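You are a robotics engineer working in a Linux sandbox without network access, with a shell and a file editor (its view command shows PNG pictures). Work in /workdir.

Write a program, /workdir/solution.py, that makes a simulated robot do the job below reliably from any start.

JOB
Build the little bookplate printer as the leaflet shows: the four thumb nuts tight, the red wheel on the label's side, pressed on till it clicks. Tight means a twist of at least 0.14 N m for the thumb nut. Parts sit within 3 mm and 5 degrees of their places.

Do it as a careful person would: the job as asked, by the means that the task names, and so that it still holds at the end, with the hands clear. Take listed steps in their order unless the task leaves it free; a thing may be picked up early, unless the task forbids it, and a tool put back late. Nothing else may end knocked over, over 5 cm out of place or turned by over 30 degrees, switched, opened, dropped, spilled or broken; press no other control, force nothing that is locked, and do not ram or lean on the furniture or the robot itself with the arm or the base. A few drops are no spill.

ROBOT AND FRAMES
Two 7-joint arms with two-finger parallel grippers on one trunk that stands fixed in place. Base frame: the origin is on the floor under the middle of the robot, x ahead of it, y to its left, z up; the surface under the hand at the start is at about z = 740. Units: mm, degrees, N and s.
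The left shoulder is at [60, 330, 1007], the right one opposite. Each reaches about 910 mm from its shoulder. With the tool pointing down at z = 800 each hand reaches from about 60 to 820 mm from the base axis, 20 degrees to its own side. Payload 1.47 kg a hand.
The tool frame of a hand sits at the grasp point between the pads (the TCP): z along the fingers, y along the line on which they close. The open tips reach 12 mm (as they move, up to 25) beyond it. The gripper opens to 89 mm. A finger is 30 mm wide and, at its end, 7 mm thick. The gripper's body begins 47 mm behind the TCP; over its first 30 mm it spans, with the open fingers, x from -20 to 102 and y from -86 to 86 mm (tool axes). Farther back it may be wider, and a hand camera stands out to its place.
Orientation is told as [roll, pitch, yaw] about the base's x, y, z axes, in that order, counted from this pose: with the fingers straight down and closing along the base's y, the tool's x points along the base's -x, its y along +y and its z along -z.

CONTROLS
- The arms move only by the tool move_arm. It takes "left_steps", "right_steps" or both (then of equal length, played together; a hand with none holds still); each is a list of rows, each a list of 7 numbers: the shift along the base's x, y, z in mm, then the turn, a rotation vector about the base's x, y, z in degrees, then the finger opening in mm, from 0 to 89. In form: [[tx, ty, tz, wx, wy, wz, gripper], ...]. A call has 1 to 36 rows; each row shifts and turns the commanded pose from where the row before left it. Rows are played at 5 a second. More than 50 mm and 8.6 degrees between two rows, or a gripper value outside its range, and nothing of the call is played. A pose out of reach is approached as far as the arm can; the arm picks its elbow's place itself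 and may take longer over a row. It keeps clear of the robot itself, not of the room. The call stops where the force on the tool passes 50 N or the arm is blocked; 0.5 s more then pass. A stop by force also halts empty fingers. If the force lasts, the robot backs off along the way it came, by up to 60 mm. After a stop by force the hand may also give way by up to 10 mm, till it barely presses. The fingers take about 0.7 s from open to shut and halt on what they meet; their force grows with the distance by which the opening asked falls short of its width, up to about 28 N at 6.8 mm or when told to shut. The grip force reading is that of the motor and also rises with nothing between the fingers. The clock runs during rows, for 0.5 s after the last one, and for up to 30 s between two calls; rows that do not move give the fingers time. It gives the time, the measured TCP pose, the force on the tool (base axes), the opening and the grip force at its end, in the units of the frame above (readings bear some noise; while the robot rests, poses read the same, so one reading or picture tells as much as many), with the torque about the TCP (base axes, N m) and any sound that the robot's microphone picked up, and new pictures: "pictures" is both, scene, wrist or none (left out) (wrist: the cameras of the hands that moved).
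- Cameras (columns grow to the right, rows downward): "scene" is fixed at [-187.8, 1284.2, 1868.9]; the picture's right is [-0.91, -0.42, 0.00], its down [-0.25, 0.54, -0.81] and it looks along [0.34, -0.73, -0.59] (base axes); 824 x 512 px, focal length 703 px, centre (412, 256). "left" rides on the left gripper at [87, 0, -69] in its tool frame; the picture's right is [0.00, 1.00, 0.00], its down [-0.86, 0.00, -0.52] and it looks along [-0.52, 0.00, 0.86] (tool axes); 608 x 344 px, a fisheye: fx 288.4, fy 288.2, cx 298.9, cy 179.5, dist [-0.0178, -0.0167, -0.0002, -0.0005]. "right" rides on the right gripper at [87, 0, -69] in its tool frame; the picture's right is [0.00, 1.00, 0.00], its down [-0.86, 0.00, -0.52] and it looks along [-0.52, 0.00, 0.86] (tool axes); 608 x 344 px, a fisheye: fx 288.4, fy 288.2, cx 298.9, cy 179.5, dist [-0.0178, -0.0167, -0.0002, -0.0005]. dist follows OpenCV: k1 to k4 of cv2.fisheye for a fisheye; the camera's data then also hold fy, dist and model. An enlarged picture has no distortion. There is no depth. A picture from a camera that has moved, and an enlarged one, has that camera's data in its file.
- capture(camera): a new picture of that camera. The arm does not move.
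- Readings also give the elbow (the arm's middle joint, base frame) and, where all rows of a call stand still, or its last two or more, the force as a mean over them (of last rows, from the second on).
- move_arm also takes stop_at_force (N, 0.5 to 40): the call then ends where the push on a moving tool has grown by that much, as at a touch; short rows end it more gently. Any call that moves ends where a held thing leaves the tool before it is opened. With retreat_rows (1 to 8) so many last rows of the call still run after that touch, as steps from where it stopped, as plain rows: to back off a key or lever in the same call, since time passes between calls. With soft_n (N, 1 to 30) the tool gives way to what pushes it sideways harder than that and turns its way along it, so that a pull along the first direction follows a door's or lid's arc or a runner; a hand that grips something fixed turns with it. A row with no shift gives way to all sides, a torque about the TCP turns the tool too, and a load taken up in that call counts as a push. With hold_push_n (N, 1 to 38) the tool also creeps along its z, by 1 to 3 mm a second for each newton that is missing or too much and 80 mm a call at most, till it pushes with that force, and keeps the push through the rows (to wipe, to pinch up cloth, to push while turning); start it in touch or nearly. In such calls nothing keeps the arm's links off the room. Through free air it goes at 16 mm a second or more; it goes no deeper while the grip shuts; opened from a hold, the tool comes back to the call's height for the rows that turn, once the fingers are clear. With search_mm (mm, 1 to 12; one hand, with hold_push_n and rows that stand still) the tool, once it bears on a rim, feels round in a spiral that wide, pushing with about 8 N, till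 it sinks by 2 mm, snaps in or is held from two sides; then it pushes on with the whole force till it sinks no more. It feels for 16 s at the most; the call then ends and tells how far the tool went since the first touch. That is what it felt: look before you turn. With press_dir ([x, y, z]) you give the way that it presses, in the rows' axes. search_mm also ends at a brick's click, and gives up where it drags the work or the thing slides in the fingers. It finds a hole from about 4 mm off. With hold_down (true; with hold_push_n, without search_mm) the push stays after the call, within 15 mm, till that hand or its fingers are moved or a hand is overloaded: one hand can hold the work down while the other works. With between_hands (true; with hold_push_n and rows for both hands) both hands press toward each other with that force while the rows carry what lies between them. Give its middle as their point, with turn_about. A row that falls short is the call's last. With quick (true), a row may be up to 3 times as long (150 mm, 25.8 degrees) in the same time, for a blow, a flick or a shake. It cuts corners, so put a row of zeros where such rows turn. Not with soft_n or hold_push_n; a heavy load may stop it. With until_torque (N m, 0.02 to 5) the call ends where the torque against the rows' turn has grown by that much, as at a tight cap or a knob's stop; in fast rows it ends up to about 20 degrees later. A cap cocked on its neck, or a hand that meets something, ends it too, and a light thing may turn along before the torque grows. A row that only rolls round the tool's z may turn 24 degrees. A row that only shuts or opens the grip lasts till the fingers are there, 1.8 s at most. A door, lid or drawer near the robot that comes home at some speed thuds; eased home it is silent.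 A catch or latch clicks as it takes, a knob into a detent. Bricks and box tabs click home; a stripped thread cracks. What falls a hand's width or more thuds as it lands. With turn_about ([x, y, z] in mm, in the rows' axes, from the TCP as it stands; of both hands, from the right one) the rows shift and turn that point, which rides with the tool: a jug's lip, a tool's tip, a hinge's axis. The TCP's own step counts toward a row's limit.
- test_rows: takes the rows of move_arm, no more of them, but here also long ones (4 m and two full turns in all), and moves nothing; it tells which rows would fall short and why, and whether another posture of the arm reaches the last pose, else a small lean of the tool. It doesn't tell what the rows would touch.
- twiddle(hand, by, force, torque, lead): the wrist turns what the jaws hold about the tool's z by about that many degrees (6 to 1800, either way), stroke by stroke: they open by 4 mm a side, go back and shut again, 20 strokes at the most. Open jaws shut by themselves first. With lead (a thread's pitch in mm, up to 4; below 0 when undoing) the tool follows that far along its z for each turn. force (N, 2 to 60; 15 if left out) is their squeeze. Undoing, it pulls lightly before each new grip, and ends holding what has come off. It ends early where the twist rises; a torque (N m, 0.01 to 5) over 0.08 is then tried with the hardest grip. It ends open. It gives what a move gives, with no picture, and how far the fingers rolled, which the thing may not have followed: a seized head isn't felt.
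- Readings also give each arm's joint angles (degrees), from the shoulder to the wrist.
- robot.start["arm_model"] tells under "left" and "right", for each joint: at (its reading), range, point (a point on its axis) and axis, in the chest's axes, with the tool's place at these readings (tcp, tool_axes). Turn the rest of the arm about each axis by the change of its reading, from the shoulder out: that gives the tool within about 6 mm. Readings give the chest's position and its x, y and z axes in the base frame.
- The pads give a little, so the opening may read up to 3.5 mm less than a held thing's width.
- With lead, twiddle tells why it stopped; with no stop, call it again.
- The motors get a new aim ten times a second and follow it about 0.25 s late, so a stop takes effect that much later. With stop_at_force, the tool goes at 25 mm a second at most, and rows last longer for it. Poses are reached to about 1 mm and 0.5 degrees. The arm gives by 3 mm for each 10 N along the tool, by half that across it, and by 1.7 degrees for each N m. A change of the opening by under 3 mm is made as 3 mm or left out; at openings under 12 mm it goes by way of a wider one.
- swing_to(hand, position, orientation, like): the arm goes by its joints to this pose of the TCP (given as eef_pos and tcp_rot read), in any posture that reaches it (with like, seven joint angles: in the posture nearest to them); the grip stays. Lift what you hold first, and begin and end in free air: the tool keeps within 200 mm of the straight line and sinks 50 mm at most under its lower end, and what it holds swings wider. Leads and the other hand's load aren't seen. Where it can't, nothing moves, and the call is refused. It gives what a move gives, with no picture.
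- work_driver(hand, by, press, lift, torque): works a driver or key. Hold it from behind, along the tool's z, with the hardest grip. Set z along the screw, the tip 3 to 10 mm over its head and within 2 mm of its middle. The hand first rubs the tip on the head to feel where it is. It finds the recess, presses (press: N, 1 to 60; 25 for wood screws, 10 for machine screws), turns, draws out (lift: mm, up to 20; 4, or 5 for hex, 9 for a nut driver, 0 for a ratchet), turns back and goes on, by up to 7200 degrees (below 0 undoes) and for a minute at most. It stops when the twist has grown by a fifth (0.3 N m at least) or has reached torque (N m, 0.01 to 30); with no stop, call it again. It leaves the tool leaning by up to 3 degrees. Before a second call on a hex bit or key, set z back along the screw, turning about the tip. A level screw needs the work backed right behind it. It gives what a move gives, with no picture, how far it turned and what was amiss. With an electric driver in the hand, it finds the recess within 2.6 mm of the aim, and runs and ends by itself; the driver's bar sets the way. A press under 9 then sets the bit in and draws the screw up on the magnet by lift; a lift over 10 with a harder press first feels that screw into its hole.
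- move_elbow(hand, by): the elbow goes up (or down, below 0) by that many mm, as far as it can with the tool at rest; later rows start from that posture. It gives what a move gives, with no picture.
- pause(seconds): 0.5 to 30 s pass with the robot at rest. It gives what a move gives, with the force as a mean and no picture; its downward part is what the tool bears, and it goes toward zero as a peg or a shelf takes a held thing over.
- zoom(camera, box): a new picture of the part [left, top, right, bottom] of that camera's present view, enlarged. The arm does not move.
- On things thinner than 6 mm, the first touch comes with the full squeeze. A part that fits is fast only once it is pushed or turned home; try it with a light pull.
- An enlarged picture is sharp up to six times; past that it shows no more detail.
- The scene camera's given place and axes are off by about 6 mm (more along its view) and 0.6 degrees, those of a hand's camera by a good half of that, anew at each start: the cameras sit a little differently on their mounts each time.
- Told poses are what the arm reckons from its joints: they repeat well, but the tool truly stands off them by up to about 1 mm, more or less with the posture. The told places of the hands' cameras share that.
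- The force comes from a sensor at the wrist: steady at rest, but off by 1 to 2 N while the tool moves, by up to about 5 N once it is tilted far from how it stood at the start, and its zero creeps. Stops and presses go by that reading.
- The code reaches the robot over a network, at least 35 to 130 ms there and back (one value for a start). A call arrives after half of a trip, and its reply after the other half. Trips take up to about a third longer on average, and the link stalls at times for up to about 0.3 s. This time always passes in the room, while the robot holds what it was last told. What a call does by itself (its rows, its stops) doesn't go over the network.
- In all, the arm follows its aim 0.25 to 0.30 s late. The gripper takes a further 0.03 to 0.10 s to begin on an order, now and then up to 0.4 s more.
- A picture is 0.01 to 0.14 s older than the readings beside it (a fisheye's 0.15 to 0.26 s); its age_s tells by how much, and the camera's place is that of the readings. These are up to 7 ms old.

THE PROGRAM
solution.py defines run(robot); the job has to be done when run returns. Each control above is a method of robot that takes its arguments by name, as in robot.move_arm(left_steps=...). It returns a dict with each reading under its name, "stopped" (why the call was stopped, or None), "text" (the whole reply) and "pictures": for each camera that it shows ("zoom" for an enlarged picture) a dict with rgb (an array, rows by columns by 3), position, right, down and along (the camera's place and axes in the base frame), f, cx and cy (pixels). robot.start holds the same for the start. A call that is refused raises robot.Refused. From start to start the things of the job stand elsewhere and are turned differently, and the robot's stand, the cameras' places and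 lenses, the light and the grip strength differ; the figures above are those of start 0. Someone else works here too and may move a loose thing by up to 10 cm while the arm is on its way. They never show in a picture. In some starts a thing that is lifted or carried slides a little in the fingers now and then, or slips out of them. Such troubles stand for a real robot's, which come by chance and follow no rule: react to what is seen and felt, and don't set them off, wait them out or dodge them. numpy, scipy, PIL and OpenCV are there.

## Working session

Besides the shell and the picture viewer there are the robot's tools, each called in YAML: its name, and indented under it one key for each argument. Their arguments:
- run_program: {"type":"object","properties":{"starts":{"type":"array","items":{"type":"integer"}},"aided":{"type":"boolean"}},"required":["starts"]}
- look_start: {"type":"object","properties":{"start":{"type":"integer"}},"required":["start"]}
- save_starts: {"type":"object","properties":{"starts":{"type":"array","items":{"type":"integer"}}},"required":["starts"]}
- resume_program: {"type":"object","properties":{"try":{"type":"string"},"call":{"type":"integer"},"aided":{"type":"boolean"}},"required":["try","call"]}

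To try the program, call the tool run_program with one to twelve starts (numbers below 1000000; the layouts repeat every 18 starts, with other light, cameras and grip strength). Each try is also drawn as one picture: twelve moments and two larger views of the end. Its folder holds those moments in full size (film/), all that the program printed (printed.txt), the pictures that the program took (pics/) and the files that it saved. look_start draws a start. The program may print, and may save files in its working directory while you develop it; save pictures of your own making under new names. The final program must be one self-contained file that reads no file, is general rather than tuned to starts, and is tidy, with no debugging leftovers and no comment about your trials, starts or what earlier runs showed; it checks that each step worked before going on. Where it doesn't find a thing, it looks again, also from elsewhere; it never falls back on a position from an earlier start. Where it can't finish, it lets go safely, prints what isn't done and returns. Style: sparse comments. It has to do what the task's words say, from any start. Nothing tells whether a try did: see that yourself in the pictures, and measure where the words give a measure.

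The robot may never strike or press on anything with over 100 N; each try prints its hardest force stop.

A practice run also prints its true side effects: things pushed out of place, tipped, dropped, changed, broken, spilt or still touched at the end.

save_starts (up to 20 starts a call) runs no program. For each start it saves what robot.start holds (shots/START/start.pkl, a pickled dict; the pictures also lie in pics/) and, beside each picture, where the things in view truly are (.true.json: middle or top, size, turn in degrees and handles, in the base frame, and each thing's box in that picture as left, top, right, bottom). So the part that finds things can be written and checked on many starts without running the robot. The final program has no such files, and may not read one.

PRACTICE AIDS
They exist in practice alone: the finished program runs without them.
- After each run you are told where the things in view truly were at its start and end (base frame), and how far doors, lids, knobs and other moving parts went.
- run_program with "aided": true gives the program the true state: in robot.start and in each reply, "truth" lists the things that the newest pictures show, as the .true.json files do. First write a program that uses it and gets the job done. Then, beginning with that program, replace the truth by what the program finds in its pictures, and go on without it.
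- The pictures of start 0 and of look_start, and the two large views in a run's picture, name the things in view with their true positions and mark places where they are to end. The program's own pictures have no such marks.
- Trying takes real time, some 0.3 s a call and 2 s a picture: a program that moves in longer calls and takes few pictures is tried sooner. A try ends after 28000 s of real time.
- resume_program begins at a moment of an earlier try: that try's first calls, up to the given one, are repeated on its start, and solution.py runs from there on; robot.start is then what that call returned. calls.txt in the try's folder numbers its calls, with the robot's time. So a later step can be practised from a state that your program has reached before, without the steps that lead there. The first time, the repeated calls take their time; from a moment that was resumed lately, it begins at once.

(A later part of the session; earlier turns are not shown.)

View /workdir/tmp/a.png

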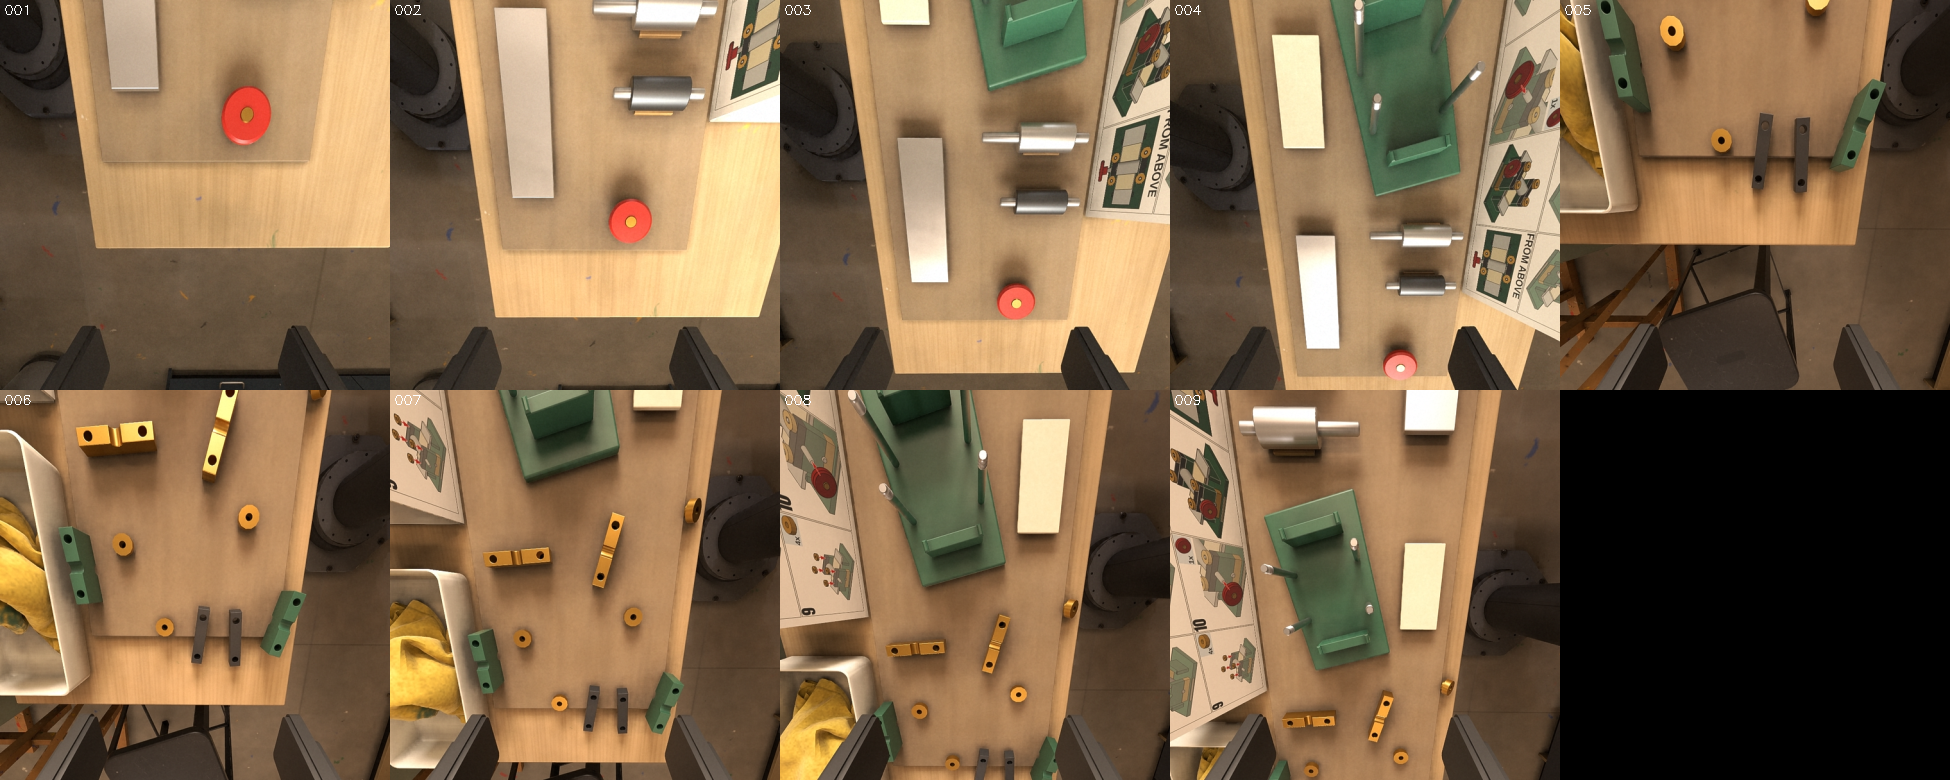

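```bash
cd /workdir && ls && ls src tmp runs && wc -l src/*.py && cat mk.sh && cat src/a_head.py src/b_vision.py
```

```text
__pycache__
dev_common.py
dev_log.py
dev_tools.py
mk.sh
pics
runs
shots
solution.py
src
start0
tmp
runs:
002_start0
003_start0
004_start0
004_start2
004_start9
005_start14
006_start0
007_start0
007_start3
007_start4
008_start1
009_start1
010_start3
011_start1
012_start1
013_start1
014_start19
015_start1
016_start21
016_start37
017_start37
018_start37
019_start18
019_start20
019_start22
019_start26
019_start30
019_start31

src:
a_head.py
b_vision.py
c_models.py
d_arm.py
e_plan.py
g_job.py

tmp:
a.png
aided.py
b.png
c3.py
c4.py
cal.pkl
cal1.py
cal2.py
env.py
exp1.py
exp2.py
exp3.py
exp4.py
exp5.py
exp6.py
exp7.py
geo.py
grid.py
lay.py
lay2.py
leaf0.png
leaf1.png
m_a.png
m_b.png
m_c.png
mont.py
   57 src/a_head.py
  182 src/b_vision.py
  121 src/c_models.py
  176 src/d_arm.py
   91 src/e_plan.py
  195 src/g_job.py
  822 total
#!/bin/bash
# mk.sh : final build;  mk.sh dev : build with logging;  mk.sh file... : build with logging and extra files
cd /workdir
if [ -z "$1" ]; then cat src/*.py | grep -v '#dev$' > solution.py
elif [ "$1" = dev ]; then cat src/*.py dev_log.py > solution.py
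else cat src/*.py dev_log.py "$@" > solution.py; fi
python3 -m py_compile solution.py && wc -l solution.py
"""Builds the little bookplate printer. Units: mm, degrees, N; poses are 4 x 4 matrices in the base frame."""
import itertools
import math

import cv2
import numpy as np
from scipy.spatial.transform import Rotation

X, Y, Z = np.eye(3)
DOWN = np.diag([-1.0, 1.0, -1.0])


def turn(axis, degrees):
    return Rotation.from_rotvec(np.radians(degrees) * np.asarray(axis, float)).as_matrix()


def rotvec(R):
    return np.degrees(Rotation.from_matrix(R).as_rotvec())


def pose(p=(0, 0, 0), R=np.eye(3)):
    T = np.eye(4)
    T[:3, :3], T[:3, 3] = R, p
    return T


def inv(T):
    return pose(-T[:3, :3].T @ T[:3, 3], T[:3, :3].T)


def apply(T, points):
    return np.asarray(points, float) @ T[:3, :3].T + T[:3, 3]


def shifted(T, d):
    return pose(T[:3, 3] + d, T[:3, :3])


def unit(v):
    return v / (np.linalg.norm(v, axis=-1, keepdims=True) + 1e-12)


def heading(v):
    return math.degrees(math.atan2(v[1], v[0]))


def angle(a, b):
    return math.degrees(math.acos(np.clip(unit(a) @ unit(b), -1, 1)))


def wrap(degrees):
    return (degrees + 180) % 360 - 180


def hand_pose(p, yaw, pitch=0.0):
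    """Fingers down, the camera behind them seen along yaw; a pitch below 0 points the fingers ahead."""
    return pose(p, turn(Z, yaw) @ turn(Y, pitch) @ DOWN)


# ---------------------------------------------------------------- edge models and their fitting

TONES = np.array([[1 / 3, 1.2, 0], [1 / 3, -1.2, 0.7], [1 / 3, 0, -0.7]], np.float32)


class Shape:
    """Sampled edges (point, tangent, two face normals, tag), round sides, and the boxes that it fills."""

    def __init__(self):
        self.rows = np.zeros((0, 13))
        self.sides = []
        self.boxes = []

    def add(self, p, t, n1, n2, tag=0):
        cols = [np.broadcast_to(np.asarray(v, float), p.shape) for v in (p, t, n1, n2)]
        self.rows = np.vstack([self.rows, np.hstack(cols + [np.full((len(p), 1), tag)])])

    def line(self, a, b, n1, n2, step=2.0, tag=0):
        a, b = np.asarray(a, float), np.asarray(b, float)
        n = max(2, int(np.linalg.norm(b - a) / step))
        self.add(a + np.outer((np.arange(n) + 0.5) / n, b - a), unit(b - a), n1, n2, tag)

    def ring(self, centre, radius, face, n=24, solid=False, arc=(0, 360), u=None, tag=0):
        face = np.asarray(face, float)
        u = unit(np.cross(face, X if abs(face[0]) < 0.9 else Y)) if u is None else u
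        a = np.radians(arc[0] + (arc[1] - arc[0]) * (np.arange(n) + 0.5) / n)
        out = np.outer(np.cos(a), u) + np.outer(np.sin(a), np.cross(face, u))
        self.add(centre + radius * out, np.cross(face, out), face, out if solid else face, tag)

    def side(self, a, b, radius, step=2.0, tag=0):
        self.sides.append((np.asarray(a, float), np.asarray(b, float), radius, step, tag))

    def block(self, centre, size, step=2.0, margin=1.0, keep=lambda p: np.ones(len(p), bool)):
        centre, half = np.asarray(centre, float), np.asarray(size, float) / 2
        first = len(self.rows)
        for k in range(3):
            along, u, v = np.roll(np.eye(3), -k, 0)
            for su, sv in itertools.product((-1, 1), repeat=2):
                mid, reach = centre + (su * u + sv * v) * half, along * (half - margin)
                self.line(mid - reach, mid + reach, su * u, sv * v, step)
        new = self.rows[first:]
        self.rows = np.vstack([self.rows[:first], new[keep(new[:, :3])]])
        self.boxes.append((pose(centre), half))

    def seen_from(self, eye):
        """Points, tangents and tags of the edges that face the eye."""
        look = unit(eye - self.rows[:, :3])
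        facing = np.maximum((look * self.rows[:, 6:9]).sum(1), (look * self.rows[:, 9:12]).sum(1))
        rows = [self.rows[facing > 0.1][:, [0, 1, 2, 3, 4, 5, 12]]]
        for a, b, radius, step, tag in self.sides:
            axis, n = unit(b - a), max(2, int(np.linalg.norm(b - a) / step))
            out = eye - a - axis * ((eye - a) @ axis)
            c = radius / max(np.linalg.norm(out), 1e-6)
            if c < 0.8:
                for s in (-1, 1):
                    p = a + radius * (c * unit(out) + s * math.sqrt(1 - c * c) * np.cross(axis, unit(out)))
                    p = p + np.outer((np.arange(n) + 0.5) / n, b - a)
                    rows.append(np.hstack([p, np.tile(np.append(axis, tag), (n, 1))]))
        rows = np.vstack(rows)
        return rows[:, :3], rows[:, 3:6], rows[:, 6]

    def placed(self, T):
        return [(T @ B, half) for B, half in self.boxes]


def hidden(points, eye, boxes, grow=0.0):
    """Which points lie behind one of the boxes."""
    out = np.zeros(len(points), bool)
    for B, half in boxes:
        p, e = (points - B[:3, 3]) @ B[:3, :3], (eye - B[:3, 3]) @ B[:3, :3]
        d = e - p
        d[np.abs(d) < 1e-9] = 1e-9
        t0, t1 = (-half - grow - p) / d, (half + grow - p) / d
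        enter, leave = np.minimum(t0, t1).max(1), np.maximum(t0, t1).min(1)
        out |= (enter < leave) & (leave > 0) & (enter < 1)
    return out


class View:
    """An enlarged picture with its camera's pose and the boxes that stand in its way."""

    def __init__(self, picture, camera, blockers=()):
        self.rgb = np.ascontiguousarray(picture["rgb"])
        self.f, self.mid = picture["f"], np.array([picture["cx"], picture["cy"]]) - 0.5
        self.R, self.eye = camera[:3, :3], camera[:3, 3]
        self.blockers = list(blockers)
        self.smooth = cv2.GaussianBlur(self.rgb.astype(np.float32), (0, 0), 0.7) + 10

    def project(self, points):
        c = (points - self.eye) @ self.R
        return self.f * c[..., :2] / np.maximum(c[..., 2:], 1.0) + self.mid

    def rays(self, uv):
        q = (np.asarray(uv, float) - self.mid) / self.f
        return np.concatenate([q, np.ones(q.shape[:-1] + (1,))], -1) @ self.R.T

    def on_plane(self, uv, z):
        d = self.rays(uv)
        return self.eye + d * ((z - self.eye[2]) / np.minimum(d[..., 2:], -1e-3))

    def inside(self, uv, margin=3):
        h, w = self.rgb.shape[:2]
        return (uv >= margin).all(-1) & (uv[..., 0] < w - margin) & (uv[..., 1] < h - margin)

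    def sample(self, image, uv):
        flat = uv.reshape(len(uv), -1, 2).astype(np.float32)
        out = cv2.remap(image, flat[..., 0], flat[..., 1], cv2.INTER_LINEAR, borderMode=cv2.BORDER_REPLICATE)
        return out.reshape(uv.shape[:-1] + image.shape[2:])

    def edges(self, shape, T, blockers=()):
        """Visible edge points in the room, their pixels, normals in the picture and tags."""
        p, t, tags = shape.seen_from(apply(inv(T), self.eye))
        p, t = apply(T, p), t @ T[:3, :3].T
        uv = self.project(p)
        ok = self.inside(uv) & ~hidden(p, self.eye, self.blockers, 0.5)
        ok &= ~hidden(p, self.eye, shape.placed(T) + list(blockers), -0.8)
        p, t, uv = p[ok], t[ok], uv[ok]
        along = unit(self.project(p + 0.1 * t) - uv)
        return p, uv, along[:, ::-1] * [-1, 1], tags[ok]

    def search(self, uv, normal, reach):
        """Offset along the normal and strength of the best edge near each pixel."""
        steps = np.arange(-math.ceil(reach) - 2, math.ceil(reach) + 3.0)
        along = normal[:, ::-1] * [-1, 1]
        grid = uv[:, None] + steps[:, None] * normal[:, None]
        profile = sum(self.sample(self.smooth, grid + k * along[:, None]) for k in (-2, -1, 0, 1, 2))
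        profile = (profile / profile.mean(1, keepdims=True)) @ TONES
        slope = np.linalg.norm(profile[:, 2:] - profile[:, :-2], axis=2) / 2
        a, b, c = slope[:, :-2], slope[:, 1:-1], slope[:, 2:]
        at = steps[2:-2]
        merit = np.sqrt(np.minimum(b, 0.25)) * np.exp(-0.5 * (at / reach) ** 2) * ((b >= a) & (b > c))
        k, i = merit.argmax(1), np.arange(len(uv))
        a, b, c = a[i, k], b[i, k], c[i, k]
        offset = at[k] + np.clip(0.5 * (c - a) / np.maximum(2 * b - a - c, 1e-6), -0.5, 0.5)
        return offset, np.where(merit[i, k] > 0, b, 0.0)


def trust(strength):
    return np.clip((strength - 0.012) / 0.03, 0, 1)


def fit(pairs, T0, sigma, reaches=(8, 5, 3, 2, 2), blockers=(), start=None, axes=np.eye(3)):
    """Fits a pose to the edges in (view, shape) pairs. sigma: how far it may shift along and turn about the axes."""
    T = (T0 if start is None else start).copy()
    Q = np.kron(np.eye(2), T0[:3, :3].T @ axes)
    prior = Q @ np.diag(1 / np.asarray(sigma, float) ** 2) @ Q.T
    for reach in reaches:
        J, r, w = [], [], []
        for view, shape in pairs:
            p, uv, normal, _ = view.edges(shape, T, blockers)
            if len(p):
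                offset, strength = view.search(uv, normal, reach)
                pull = np.stack([((view.project(p + 0.01 * a) - uv) * normal).sum(1) * 100 for a in T[:3, :3].T], 1)
                J.append(np.hstack([pull, np.radians(np.cross(apply(inv(T), p), pull))]))
                r.append(offset)
                w.append(trust(strength))
        if not J:
            break
        J, r, w = np.vstack(J), np.concatenate(r), np.concatenate(w)
        D = inv(T0) @ T
        gone, step = np.append(D[:3, 3], rotvec(D[:3, :3])), np.zeros(6)
        for scale in (reach, 0.5 * reach, 0.35 * reach, 0.35 * reach):
            k = 0.3 * w / (1 + ((r - J @ step) / scale) ** 2) ** 2
            step = np.linalg.solve(J.T @ (k[:, None] * J) + prior, J.T @ (k * r) - prior @ gone)
        T = T @ pose(step[:3], turn(step[3:], 1))
    return T


def support(pairs, T, tag=None, blockers=(), tolerance=1.5):
    """The share of the visible model edges that the pictures show, and how many samples were in view."""
    hits = [np.zeros(0)]
    for view, shape in pairs:
        _, uv, normal, tags = view.edges(shape, T, blockers)
        if tag is not None:
            uv, normal = uv[tags == tag], normal[tags == tag]
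        if len(uv):
            offset, strength = view.search(uv, normal, tolerance + 1)
            hits.append(trust(strength) * (np.abs(offset) < tolerance))
    hits = np.concatenate(hits)
    return (float(hits.mean()) if len(hits) else 0.0), len(hits)
```

```bash
cd /workdir && cat src/c_models.py src/d_arm.py
```

```text
# ---------------------------------------------------------------- the gripper and the parts

HOLE, NOTCH, COLLAR = 1, 2, 3
RODS = [(a, b) for b in (43, -43) for a in (-30, 30)]
ROD_TOP, DECK = 112.0, 14.0


def tip(gap):
    """How far the finger tips reach beyond the TCP."""
    return float(np.interp(gap, [0, 16, 26, 32, 40, 50, 58, 70, 89], [24.3, 25.2, 25.1, 24.7, 24.0, 22.7, 21.0, 18.4, 12.2]))


def finger_shape(gap):
    shape, end = Shape(), tip(gap) - 0.003 * gap
    for s in (-1, 1):
        y = s * 0.505 * gap
        shape.line([15.7, y + s * 7.1, end - 4], [15.7, y + s * 7.1, end - (14 if gap > 60 else 11)], X, X, 0.7)
        shape.line([14.7, y + s * 2.7, end - 1], [14.7, y + s * 6.3, end - 1], X, X, 0.5)
        shape.line([11, y, end - 1.15], [-11, y, end - 1.15], X, X, 1)
        shape.line([-15, y, end - 5], [-15, y, end - 30], X, X, 1)
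    return shape


def span(low, high):
    low, high = np.asarray(low, float), np.asarray(high, float)
    return pose((low + high) / 2), np.abs(high - low) / 2


def gripper_boxes(gap, camera=True):
    end, y = tip(gap), gap / 2
    boxes = [span((-23, -50, -70), (23, 50, -45)), span((-34, -47, -140), (34, 47, -70))]
    for s in (-1, 1):
        boxes += [span((-16, s * y, end - 42), (16, s * (y + 7.2), end)),
                  span((-9, s * y, end - 42), (9, s * (y + 13), end - 10)),
                  span((-13, s * (y + 3), end - 60), (13, s * (y + 24), end - 36)),
                  span((-10, s * (y + 20), end - 76), (10, s * (50 + 0.84 * y), end - 50))]
    if camera:
        boxes += [span((-54, -17, -122), (-30, 17, -78)), span((-48, -48, -260), (48, 48, -140)),
                  span((20, -14, -128), (80, 14, -47)), (pose((96, 0, -80), turn(Y, -31)), np.array([14, 17, 13.0]))]
    return boxes


def bar_shape(height, notches):
    shape, half = Shape(), height / 2
    shape.block((0, 0, 0), (84, 16, height), 1.5,
                keep=lambda p: (abs(p[:, 0]) > 7.4) | ~np.isin(np.sign(p[:, 2]), notches))
    for s, a in itertools.product((-1, 1), repeat=2):
        shape.ring((a * 30.1, 0, s * half), 4.8, s * Z, 20, tag=HOLE)
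        if s in notches:
            shape.line((a * 6.6, -7, s * half), (a * 6.6, 7, s * half), s * Z, s * Z, 1.5, NOTCH)
            shape.ring((0, a * 8, s * half), 6.5, a * Y, 12, arc=(-75, 75), u=-s * Z, tag=NOTCH)
    return shape


def nut_shape():
    """The origin is the middle of the head; the collar is below it."""
    shape = Shape()
    for s in (-1, 1):
        shape.ring((0, 0, s * 4.5), 12.8, s * Z, 36, solid=True)
    shape.side((0, 0, -4), (0, 0, 4), 12.8, 1.2)
    shape.ring((0, 0, 4.5), 4.3, Z, 24, tag=HOLE)
    shape.ring((0, 0, -8.5), 4.3, -Z, 24, tag=HOLE)
    shape.ring((0, 0, -8.5), 8.0, -Z, 30, solid=True, tag=COLLAR)
    shape.side((0, 0, -8.2), (0, 0, -4.8), 8.0, 1.0, COLLAR)
    shape.boxes = [(pose(R=turn(Z, a)), np.array([12.5, 5.2, 4.5])) for a in (0, 45, 90, 135)]
    return shape


def roller_shape(reach):
    """The axis is x; the stub at +x ends at reach."""
    shape = Shape()
    for s, end in ((-1, 53), (1, reach)):
        shape.ring((s * 32.8, 0, 0), 15.8, s * X, 36, solid=True)
        shape.ring((s * (end - 0.3), 0, 0), 5.4, s * X, 16, solid=True)
        shape.side((s * 35, 0, 0), (s * (end - 2), 0, 0), 5.9, 1.5)
    shape.side((-31, 0, 0), (31, 0, 0), 16)
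    shape.boxes = [(pose(R=turn(X, a)), np.array([33, 14.7, 6.1])) for a in (0, 45, 90, 135)]
    shape.boxes.append(span((-53, -4.5, -4.5), (reach, 4.5, 4.5)))
    return shape


def slab_shape(size):
    shape = Shape()
    shape.block((0, 0, 0), size, 2.5, 2.0)
    return shape


def wheel_shape():
    """The origin is the middle of the rim; the hub is below it."""
    shape = Shape()
    shape.ring((0, 0, -20.5), 11, -Z, 30, solid=True)
    shape.side((0, 0, -20), (0, 0, -8), 11, 1.5)
    for s in (-1, 1):
        shape.ring((0, 0, s * 3.5), 29, s * Z, 60, solid=True)
        shape.ring((0, 0, s * 6.5), 26, s * Z, 48)
    shape.ring((0, 0, 7.3), 7.5, Z, 20, solid=True, tag=COLLAR)
    shape.boxes = [(pose(R=turn(Z, a)), np.array([26.5, 11, 6])) for a in (0, 45, 90, 135)]
    shape.boxes.append(span((-8, -8, -20.5), (8, 8, 0)))
    return shape


def base_shape():
    """The origin is under its middle; x runs along it and the label faces -y."""
    shape = Shape()
    shape.block((0, 0, 6.9), (209.5, 115.6, 13.4), 3, 4)
    for s in (-1, 1):
        shape.block((s * 68.2, 0, 32.9), (11.5, 67.7, 37.8), 3, 4)
    for a, b in RODS:
        shape.side((a, b, 16), (a, b, 109), 3.95, 2)
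        shape.ring((a, b, ROD_TOP), 3, Z, 12, tag=HOLE)
        shape.boxes.append(span((a - 3.4, b - 3.4, DECK), (a + 3.4, b + 3.4, ROD_TOP)))
    return shape


SHAPES = {"base": base_shape(), "bearing": bar_shape(22, [1]), "block": bar_shape(46, [-1, 1]),
          "cap": bar_shape(16, [-1]), "nut": nut_shape(), "short roller": roller_shape(53),
          "long roller": roller_shape(78), "plate": slab_shape((190, 56, 8)), "felt": slab_shape((110, 52, 5)),
          "wheel": wheel_shape()}
BARS = {"bearing": 22.0, "block": 46.0, "cap": 16.0}


# ---------------------------------------------------------------- arms

SPARE = np.array([15, 15, 15, 42, 15, 15, 22])


class Trouble(Exception):
    """A step did not work as planned."""


def split_yaw(R):
    """R as a turn about the vertical after the smallest tilt."""
    q = Rotation.from_matrix(R @ DOWN).as_quat()
    yaw = math.degrees(2 * math.atan2(q[2], q[3]))
    return yaw, rotvec(turn(Z, -yaw) @ R @ DOWN)


class Arm:
    def __init__(self, robot, name):
        self.robot, self.name, self.side = robot, name, 1 if name == "left" else -1
        self.read(robot.start)
        self.opening, self.held, self.hold = 89.0, None, None
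        model = robot.start["arm_model"][name]
        chest = pose(robot.start["chest position"], np.array(robot.start["chest axes"]).T)
        self.points, self.axes = apply(chest, model["point"]), unit(np.array(model["axis"]) @ chest[:3, :3].T)
        self.zero, self.limits = np.array(model["at"]), np.array(model["range"])
        self.tool = chest @ pose(model["tcp"], Rotation.from_matrix(np.array(model["tool_axes"]).T).as_matrix())
        self.shoulder = self.points[0]
        self.lens = robot.start["pictures"][name]
        self.told = inv(self.T) @ camera_pose(self.lens)
        self.camera, self.sureness = self.told, 0.0

    def read(self, reply):
        n = self.name
        self.T = pose(reply[n + "_eef_pos"], Rotation.from_euler("xyz", reply[n + "_tcp_rot"], degrees=True).as_matrix() @ DOWN)
        self.force, self.moment = np.array(reply[n + "_force"]), np.array(reply[n + "_moment"])
        self.gap, self.joints = reply[n + "_finger_gap"], np.array(reply[n + "_joint angles"])
        self.reply = reply
        return reply

    @property
    def at(self):
        return self.T[:3, 3].copy()

    def chain(self, q):
        """The tool's pose and each joint's point and axis at these angles."""
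        M, points, axes = np.eye(4), [], []
        for p, a, change in zip(self.points, self.axes, q - self.zero):
            points.append(apply(M, p))
            axes.append(M[:3, :3] @ a)
            R = cv2.Rodrigues(a * math.radians(change))[0]
            M = M @ pose(p - R @ p, R)
        return M @ self.tool, np.array(points), np.array(axes)

    def wound(self, T):
        """The yaw of a pose counted from the shoulder's direction, the way that the last joint winds: 0 to 360."""
        wrist = T[:3, 3] - 200 * T[:3, 2] - self.shoulder
        return (self.side * (split_yaw(T[:3, :3])[0] - heading(wrist))) % 360

    def solve(self, T):
        """Joint angles with the elbow up that reach T with some room to spare, or None."""
        wrist = T[:3, 3] - 200 * T[:3, 2] - self.shoulder
        q = np.array([10 - self.side * heading(wrist), 15, -15, 100, 0, 65, self.wound(T) - 180])
        for _ in range(40):
            M, points, axes = self.chain(q)
            error = np.append(T[:3, 3] - M[:3, 3], 5 * rotvec(T[:3, :3] @ M[:3, :3].T))
            if np.abs(error).max() < 0.5:
                inside = (q > self.limits[:, 0] + SPARE) & (q < self.limits[:, 1] - np.minimum(SPARE, 22))
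                return q if inside.all() else None
            J = np.vstack([np.radians(np.cross(axes, M[:3, 3] - points)).T, 5 * axes.T])
            step = J.T @ np.linalg.solve(J @ J.T + 0.02 * np.eye(6), error)
            q = q + step * min(1, 20 / np.abs(step).max())
        return None

    def play(self, rows, **options):
        """Plays rows, in several calls if need be; tells whether they were stopped."""
        for first in range(0, len(rows), 36):
            part = [[float(v) for v in row] for row in rows[first:first + 36]]
            reply = self.read(self.robot.move_arm(**{self.name + "_steps": part}, pictures="none", **options))
            self.opening = part[-1][6]
            if reply["stopped"]:
                return True
        return False

    def route(self, goals, pace):
        """The poses on the way through the goals; wide turns go the way that the last joint allows."""
        poses, T, wound = [], self.T, self.wound(self.T)
        wound += 360 * round((self.joints[6] + 180 - wound) / 360)
        for goal in goals:
            (yaw0, tilt0), (yaw1, tilt1) = split_yaw(T[:3, :3]), split_yaw(goal[:3, :3])
            sweep = wrap(yaw1 - yaw0)
            if abs(sweep) > 12:
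                sweep += 360 * round((self.side * (self.wound(goal) - wound) - sweep) / 360)
            d = goal[:3, 3] - T[:3, 3]
            n = max(1, math.ceil(max(np.linalg.norm(d) / pace, (abs(sweep) + np.linalg.norm(tilt1 - tilt0)) / 8)))
            poses += [pose(T[:3, 3] + d * k, turn(Z, yaw0 + sweep * k) @ turn(tilt0 + (tilt1 - tilt0) * k, 1) @ DOWN)
                      for k in np.arange(1, n + 1) / n]
            T, wound = goal, self.wound(goal)
        return poses

    def go(self, *goals, gap=None, pace=40.0, settle=0, **options):
        gap, poses = self.opening if gap is None else gap, [self.T] + self.route(goals, pace)
        rows = [[*(b - a)[:3, 3], *rotvec(b[:3, :3] @ a[:3, :3].T), gap] for a, b in zip(poses, poses[1:])]
        return self.play(rows + [[0] * 6 + [gap]] * settle, **options)

    def shift(self, d, pace=40.0, gap=None, settle=0, **options):
        gap, n = self.opening if gap is None else gap, max(1, math.ceil(np.linalg.norm(d) / pace))
        return self.play([[*(np.asarray(d) / n), 0, 0, 0, gap]] * n + [[0] * 6 + [gap]] * settle, **options)

    def trim(self, goal, tolerance=0.35):
        """Takes out what the last move left over."""
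        for _ in range(3):
            d, w = goal[:3, 3] - self.at, rotvec(goal[:3, :3] @ self.T[:3, :3].T)
            if np.linalg.norm(d) < tolerance and np.linalg.norm(w) < tolerance:
                break
            self.go(goal, settle=1)

    def grip(self, gap):
        self.play([[0] * 6 + [gap]] * 2)

    def rest(self, seconds=0.5):
        self.read(self.robot.pause(seconds=seconds))

    def boxes(self, T=None, gap=None, camera=True):
        T = self.T if T is None else T
        return [(T @ B, half) for B, half in gripper_boxes(self.gap if gap is None else gap, camera)]

    def pixels(self, points):
        """Where points of the room lie in the fisheye picture."""
        c = apply(inv(self.T @ self.camera), points)
        r = np.hypot(c[..., 0], c[..., 1]) + 1e-9
        t = np.arctan2(r, c[..., 2])
        t = t * (1 + sum(k * np.minimum(t, 1.3) ** (2 * i + 2) for i, k in enumerate(self.lens["dist"])))
        return c[..., :2] * (t / r)[..., None] * [self.lens["f"], self.lens["fy"]] + [self.lens["cx"], self.lens["cy"]]

    def zoom(self, points):
        """An enlarged picture that takes in these points."""
        height, width = self.lens["rgb"].shape[:2]
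        uv = self.pixels(np.asarray(points, float))
        low = np.clip(uv.min(0) - 6, 0, [width - 60, height - 60])
        high = np.clip(uv.max(0) + 6, low + 60, [width, height])
        return self.robot.zoom(camera=self.name, box=[int(v) for v in (*low, *high)])["pictures"]["zoom"]

    def view(self, points):
        return View(self.zoom(points), self.T @ self.camera, self.boxes(camera=False))

    def calibrate(self):
        """Finds the camera's place on the hand from pictures of the fingers."""
        pairs = []
        for gap in (40, 89):
            self.grip(gap)
            self.rest()
            shape = finger_shape(self.gap)
            frame = [(x, s * (gap / 2 + 16), z) for x, z in ((22, 32), (-15, -20)) for s in (-1, 1)]
            pairs.append((View(self.zoom(apply(self.T, frame)), self.told), shape))
        offsets = sorted(itertools.product((0, -2.5, 2.5, -5, 5), (0, -2.5, 2.5, -5, 5), (0, -6, 6)), key=np.linalg.norm)
        for offset in offsets:
            start = pose(self.told[:3, :3] @ offset)
            T = fit(pairs, np.eye(4), (4, 4, 5, 0.25, 0.25, 0.25), (24, 16, 12, 8, 5, 3, 2), start=start)
            share = support(pairs, T)[0]
            if share > self.sureness:
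                self.camera, self.sureness = inv(T) @ self.told, share
            if share > 0.93:
                break
        log("calibrated", self.name, self.camera[:3, 3], self.sureness, offset)  #dev


def camera_pose(picture):
    axes = np.stack([picture["right"], picture["down"], picture["along"]], 1)
    return pose(picture["position"], Rotation.from_matrix(axes).as_matrix())


def corners(boxes, grow=0.0):
    signs = np.array(list(itertools.product((-1, 1), repeat=3)))
    return np.vstack([apply(B, signs * (half + grow)) for B, half in boxes])
```

```bash
cd /workdir && cat src/e_plan.py src/g_job.py
```

```text
# ---------------------------------------------------------------- clearances and grasps

def clearances(first, second, enough=30.0):
    """For each of the second boxes a lower bound of its distance from the first; below 0 where they overlap."""
    out = np.full(len(second), float(enough))
    if not first or not second:
        return out
    (A, a), (B, b) = ((np.array([box[0] for box in boxes]), np.array([box[1] for box in boxes])) for boxes in (first, second))
    local = np.einsum("nmi,mij->nmj", A[:, None, :3, 3] - B[None, :, :3, 3], B[:, :3, :3])
    rough = np.linalg.norm(np.maximum(np.abs(local) - b, 0), axis=2) - np.linalg.norm(a, axis=1)[:, None]
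    i, j = np.nonzero(rough < enough)
    u, v = A[i, :3, :3].transpose(0, 2, 1), B[j, :3, :3].transpose(0, 2, 1)
    across = np.cross(u[:, :, None], v[:, None]).reshape(-1, 9, 3)
    axes = np.concatenate([u, v, across / np.maximum(np.linalg.norm(across, axis=2, keepdims=True), 1e-3)], 1)
    apart = np.abs(np.einsum("nki,ni->nk", axes, A[i, :3, 3] - B[j, :3, 3]))
    apart -= np.einsum("nkj,nj->nk", np.abs(np.einsum("nki,nji->nkj", axes, u)), a[i])
    apart -= np.einsum("nkj,nj->nk", np.abs(np.einsum("nki,nji->nkj", axes, v)), b[j])
    apart[np.linalg.norm(axes, axis=2) < 0.99] = -1e3
    np.minimum.at(out, j, apart.max(1))
    return out


def clearance(first, second, enough=30.0):
    return float(clearances(first, second, enough).min(initial=enough))


def back(T, distance):
    return T @ pose((0, 0, -distance))


class Grasp:
    """A pose of the tool in a part's frame. Only a true one is used for putting the part in."""

    def __init__(self, closing, approach, tips, width, cost, true):
        R = np.stack([np.cross(closing, approach), closing, approach], 1)
        self.G, self.width, self.cost, self.true = pose(tips - approach * tip(width), R), width, cost, true


def grasp_family(closing, way, width, depths, pitches=(0,), offsets=(0,), cost=0.0, true=False, about=0.0):
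    """Grasps from one way: the tips go to a depth past the part's origin, the hand pitches about the closing line."""
    out = []
    for s, (k, depth), pitch, offset in itertools.product((1, -1), enumerate(depths), pitches, offsets):
        approach = turn(closing, pitch) @ way
        tips = way * about + approach * (depth - about) + offset * np.cross(closing, way)
        price = cost + 2 * k + 0.1 * abs(pitch) + 0.25 * abs(offset - offsets[0])
        out.append(Grasp(s * closing, approach, tips, width, price, true))
    return out


def bar_grasps(height):
    top, out = -height / 2, []
    depths = [top + min(13, height - 5), top + 8.5]
    out += grasp_family(Y, -Z, 16, depths, (0, -15, 15), (0, -14, 14), true=True, about=depths[0])
    for way in (Z, -Z):
        out += grasp_family(Y, way, 16, depths, (0, -20, 20, -40, 40), (0, -24, 24), 3, about=depths[0])
    for way in (Y, -Y):
        out += grasp_family(Z, way, height, (3, 0), (0, -20, 20), (0, -24, 24), 3)
    for way in (X, -X):
        out += grasp_family(Y, way, 16, (-20, -28), (0, -30, 30, -45, 45, -60, 60), cost=3, about=-30)
    for a in range(0, 360, 15):
        out += grasp_family(X, turn(X, a) @ Z, 84, (8, 4, 0), cost=6)
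    return out


def round_grasps(width, depths, pitches, true, slants, step=15):
    out = []
    for a in range(0, 180, step):
        closing = turn(Z, a) @ Y
        out += grasp_family(closing, -Z, width, depths, pitches, true=true)
        for slant in slants:
            out += grasp_family(closing, turn(closing, slant) @ -Z, width, (7, 3, 0), cost=4)
    return out


def roller_grasps():
    return [g for a in range(0, 360, 15) for way in [turn(X, a) @ Z]
            for g in grasp_family(np.cross(way, X), way, 32, (9, 6), (0, -15, 15, -30, 30), true=True)]


def slab_grasps(width, depth, offsets):
    return [g for way in (Z, -Z) for s in (1, -1)
            for g in grasp_family(Y, way, width, (depth,), (0,), [s * v for v in offsets], true=True)]


GRASPS = {kind: bar_grasps(height) for kind, height in BARS.items()}
GRASPS.update({"nut": round_grasps(25.5, (5.0, 3.0), (0,), True, range(15, 360, 15), 30),
               "short roller": roller_grasps(), "long roller": roller_grasps(),
               "plate": slab_grasps(56, 2.5, (59,)), "felt": slab_grasps(52, 5.0, (59,)),
               "wheel": round_grasps(58, (8, 4), (-45, 45, -60, 60), True, (0, 180), 30)})


# ---------------------------------------------------------------- the job

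class Thing:
    def __init__(self, kind, T):
        self.kind, self.T, self.shape = kind, T, SHAPES[kind]

    def boxes(self, T=None):
        return self.shape.placed(self.T if T is None else T)


def turns(kind):
    """The turns of a part that leave it as it was."""
    if kind in ("nut", "wheel"):
        return [turn(Z, a) for a in range(0, 360, 15)]
    if kind.endswith("roller"):
        return [turn(Z, b) @ turn(X, a) for b in ((0, 180) if kind == "short roller" else (0,)) for a in range(0, 360, 15)]
    return [turn(Z, b) @ turn(X, a) for a in ((0,) if kind in ("bearing", "cap") else (0, 180)) for b in (0, 180)]


STEPS = [("bearing", [pose((0, y, 25)) for y in (43, -43)]),
         ("short roller", [pose((0, 0, 36), turn(Z, -90))]),
         ("block", [pose((0, y, 59)) for y in (43, -43)]),
         ("plate", [pose((0, 0, 56))]),
         ("felt", [pose((0, 0, 62.5))]),
         ("long roller", [pose((0, 0, 82), turn(Z, -90))]),
         ("cap", [pose((0, y, 90)) for y in (43, -43)]),
         ("nut", [pose((x, y, 106.5)) for x, y in RODS]),
         ("wheel", [pose((0, -73.5, 82), turn(X, 90))])]
LET_GO = {"bearing": 17.0, "cap": 11.0, "plate": 4.0, "felt": 4.0}


class Job:
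    def __init__(self, robot):
        self.robot = robot
        self.arms = [Arm(robot, "left"), Arm(robot, "right")]
        self.loose, self.built, self.fixed, self.base = [], [], [], None

    def stack(self):
        return [box for kind, place in self.built for box in SHAPES[kind].placed(self.base @ place)]

    def room(self, without=None):
        """The boxes of all that a hand may meet."""
        boxes = self.fixed + [box for thing in self.loose if thing is not without for box in thing.boxes()]
        return boxes if self.base is None else boxes + SHAPES["base"].placed(self.base) + self.stack()

    def load(self, arm, T=None):
        return arm.held.boxes((arm.T if T is None else T) @ arm.hold) if arm.held else []

    def travel(self, arm, goal, gap=None, settle=2):
        """Goes to a pose through free air."""
        gap, room = arm.opening if gap is None else gap, self.room()
        free = lambda T: clearances(arm.boxes(T, arm.gap if arm.held else max(gap, arm.gap)) + self.load(arm, T), room)
        needed, best = np.minimum(15.0, np.minimum(free(arm.T), free(goal)) - 1), (-1e3, [goal])
        low = max(arm.at[2], goal[2, 3])
        for lift, pull in itertools.product((0, 30, 60, 100, 150), (0, 50, 120)):
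            vias = [pose([*(T[:2, 3] - pull * unit(T[:2, 3] - arm.shoulder[:2])), low + lift], T[:3, :3]) for T in (arm.T, goal)]
            if lift + pull and any(arm.solve(T) is None for T in vias[1:]):
                continue
            spare = min((free(T) - needed).min(initial=0) for T in arm.route(vias + [goal], 15))
            if spare > best[0]:
                best = spare, vias + [goal]
            if spare >= 0:
                break
        log("travel", arm.name, goal[:3, 3], "lift", lift, pull, "spare %.1f" % best[0])  #dev
        if best[0] < -8 or arm.go(*best[1], gap=gap, settle=settle):
            raise Trouble("the way is blocked")

    def use(self, arm):
        """Takes the other hand out of the way."""
        other = self.arms[1 - self.arms.index(arm)]
        rest = hand_pose((330, 480 * other.side, 1060), 90 * other.side)
        if np.linalg.norm(other.at - rest[:3, 3]) > 20:
            self.travel(other, rest, settle=0)

    def look_at_base(self, arm, points=None):
        shape = SHAPES["base"]
        pairs = [(arm.view(corners(shape.placed(self.base), 6)), shape)]
        blockers = self.stack() + self.load(arm)
        T = fit(pairs, self.base, (10, 10, 0.7, 0.2, 0.2, 5), (16, 12, 8, 5, 3, 2, 2), blockers)
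        share, count = support(pairs, T, blockers=blockers)
        log("base", T[:3, 3], rotvec(T[:3, :3]), "%.2f" % share, count, "tops", support(pairs, T, HOLE, blockers))  #dev
        if share < 0.55:
            raise Trouble("the base is not where it was")
        self.base = T

    def look_at(self, arm, thing):
        pairs = [(arm.view(corners(thing.boxes(), 14)), thing.shape)]
        blockers = self.room(thing)[len(self.fixed):]
        T = fit(pairs, thing.T, (8, 8, 0.7, 1, 1, 8), (24, 16, 12, 8, 5, 3, 2), blockers)
        share, count = support(pairs, T, blockers=blockers)
        log("look", thing.kind, T[:3, 3], (T - thing.T)[:3, 3], rotvec(T[:3, :3] @ thing.T[:3, :3].T), "%.2f" % share, count)  #dev
        if share < 0.5:
            raise Trouble(f"the {thing.kind} is not where it was")
        thing.T = T

    def look_in_hand(self, arm):
        thing, T0 = arm.held, arm.T @ arm.hold
        pairs = [(arm.view(corners(thing.boxes(T0), 6)), thing.shape)]
        T = fit(pairs, T0, (3, 0.3, 2, 0.7, 4, 0.7), (16, 12, 8, 5, 3, 2), axes=arm.T[:3, :3])
        share, count = support(pairs, T)
        hold = inv(arm.T) @ T
        log("in hand", thing.kind, (hold - arm.hold)[:3, 3], rotvec(hold[:3, :3] @ arm.hold[:3, :3].T), "%.2f" % share, count)  #dev
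        if share < 0.45:
            raise Trouble(f"the {thing.kind} is not in the hand")
        arm.hold = hold

    def fits(self, arm, T, width, room, lifts=(0.0,)):
        """The cost and the opening for working at a pose, or None if the hand can't."""
        if T[2, 2] > -0.4 or not 25 < arm.wound(T) < 335:
            return None
        for spare in (14, 8, 5):
            gap = min(89.0, width + spare)
            poses = [shifted(T, Z * lift) for lift in lifts[1:]] + [back(T, d) for d in (0, 20, 45)]
            clear = min(clearance(arm.boxes(P, gap), room, 8) for P in poses[-3:-2])
            if clear > 0.8:
                clear = min(clearance(arm.boxes(P, gap), room, 8) for P in poses)
            if clear > 0.8:
                q = arm.solve(T)
                if q is None or arm.solve(back(T, 60)) is None or arm.solve(poses[0]) is None:
                    return None
                return 6 / clear + 0.3 * (14 - spare) + 0.1 * angle(T[:3, 2], -Z) + abs(q[6]) / 100 + max(0, 70 - q[3]) / 8, gap
        return None

    def plan(self, thing, goals, lifts, true=True):
        """The cheapest (arm, grasp, goal, opening there, opening at the thing) for taking a thing to one of the goals."""
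        best, room = (1e3, None), self.room(thing)
        for grasp in sorted(GRASPS[thing.kind], key=lambda g: g.cost):
            if (true and not grasp.true) or grasp.cost > best[0]:
                continue
            for arm in self.arms:
                taking = self.fits(arm, thing.T @ grasp.G, grasp.width, room)
                for goal in goals if taking and grasp.cost + taking[0] < best[0] else ():
                    putting = self.fits(arm, goal @ grasp.G, grasp.width, room, lifts)
                    if putting and grasp.cost + taking[0] + putting[0] < best[0]:
                        best = grasp.cost + taking[0] + putting[0], (arm, grasp, goal, putting[1], taking[1])
        log("plan", thing.kind, thing.T[:3, 3], "%.1f" % best[0], best[1] and (best[1][0].name, best[1][1].G[:3, 3], best[1][1].G[:3, 2], best[1][3:]))  #dev
        return best

    def pick(self, arm, thing, grasp, gap):
        self.use(arm)
        self.travel(arm, back(thing.T @ grasp.G, 70), gap)
        self.look_at(arm, thing)
        T = thing.T @ grasp.G
        arm.go(back(T, 24), settle=1)
        arm.trim(back(T, 24), 0.6)
        if arm.go(T, pace=5, stop_at_force=8):
            arm.shift(-60 * T[:3, 2])
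            raise Trouble(f"the fingers met something at the {thing.kind}")
        arm.grip(max(0.0, grasp.width - 9))
        hold = inv(arm.T) @ thing.T
        hold[1, 3] = inv(grasp.G)[1, 3]
        arm.held, arm.hold = thing, hold
        self.loose.remove(thing)
        arm.shift(50 * Z, pace=20)

    def put(self, arm, place, gap):
        kind = arm.held.kind
        over = ROD_TOP + 12 - min(corners(arm.held.boxes(place))[:, 2]) 
        tool = lambda lift: shifted(self.base @ place, lift * Z) @ inv(arm.hold)
        self.travel(arm, tool(over))
        self.look_in_hand(arm)
        self.look_at_base(arm)
        arm.go(tool(over - 6), settle=1)
        arm.trim(tool(over - 6))
        return tool

    def install(self, kind, place):
        lift = LET_GO.get(kind, 0.0)
        goals = [shifted(self.base @ place @ pose(R=R), lift * Z) for R in turns(kind)]
        top = ROD_TOP + 30 - place[2, 3]
        plans = [(*self.plan(thing, goals, (0, top, top / 2, top / 4)), thing) for thing in self.loose if thing.kind == kind]
        cost, plan, thing = min(plans, key=lambda p: p[0])
        arm, grasp, goal, gap, first = plan
        place = inv(self.base) @ shifted(goal, -lift * Z)
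        self.pick(arm, thing, grasp, first)
        tool = self.put(arm, place, gap)
        if kind == "nut":
            self.screw(arm, tool)
        else:
            stopped = arm.go(tool(lift - 0.5), pace=5, stop_at_force=8)
            if stopped and kind in BARS and (arm.T - tool(lift))[2, 3] > 2:
                arm.play([[0] * 6 + [arm.opening]] * 2, hold_push_n=6, search_mm=2)
            log("seated", kind, stopped, (arm.T - tool(0))[:3, 3])  #dev
            arm.grip(gap)
        arm.held = None
        self.built.append((kind, place))
        arm.shift(-max(45, self.base[2, 3] + ROD_TOP + 55 - arm.at[2]) * arm.T[:3, 2], pace=25, settle=2)
        thing.T = self.base @ place
        v = arm.view(corners(thing.boxes(), 10))
        blockers = SHAPES["base"].placed(self.base) + self.stack()[:-len(thing.boxes())]
        T = fit([(v, thing.shape)], thing.T, (3, 3, 3, 3, 3, 3), (16, 12, 8, 5, 3, 2), blockers)
        D = inv(self.base) @ T
        log("check", kind, (D - place)[:3, 3], rotvec(D[:3, :3] @ place[:3, :3].T), support([(v, thing.shape)], T, blockers=blockers))  #dev
```

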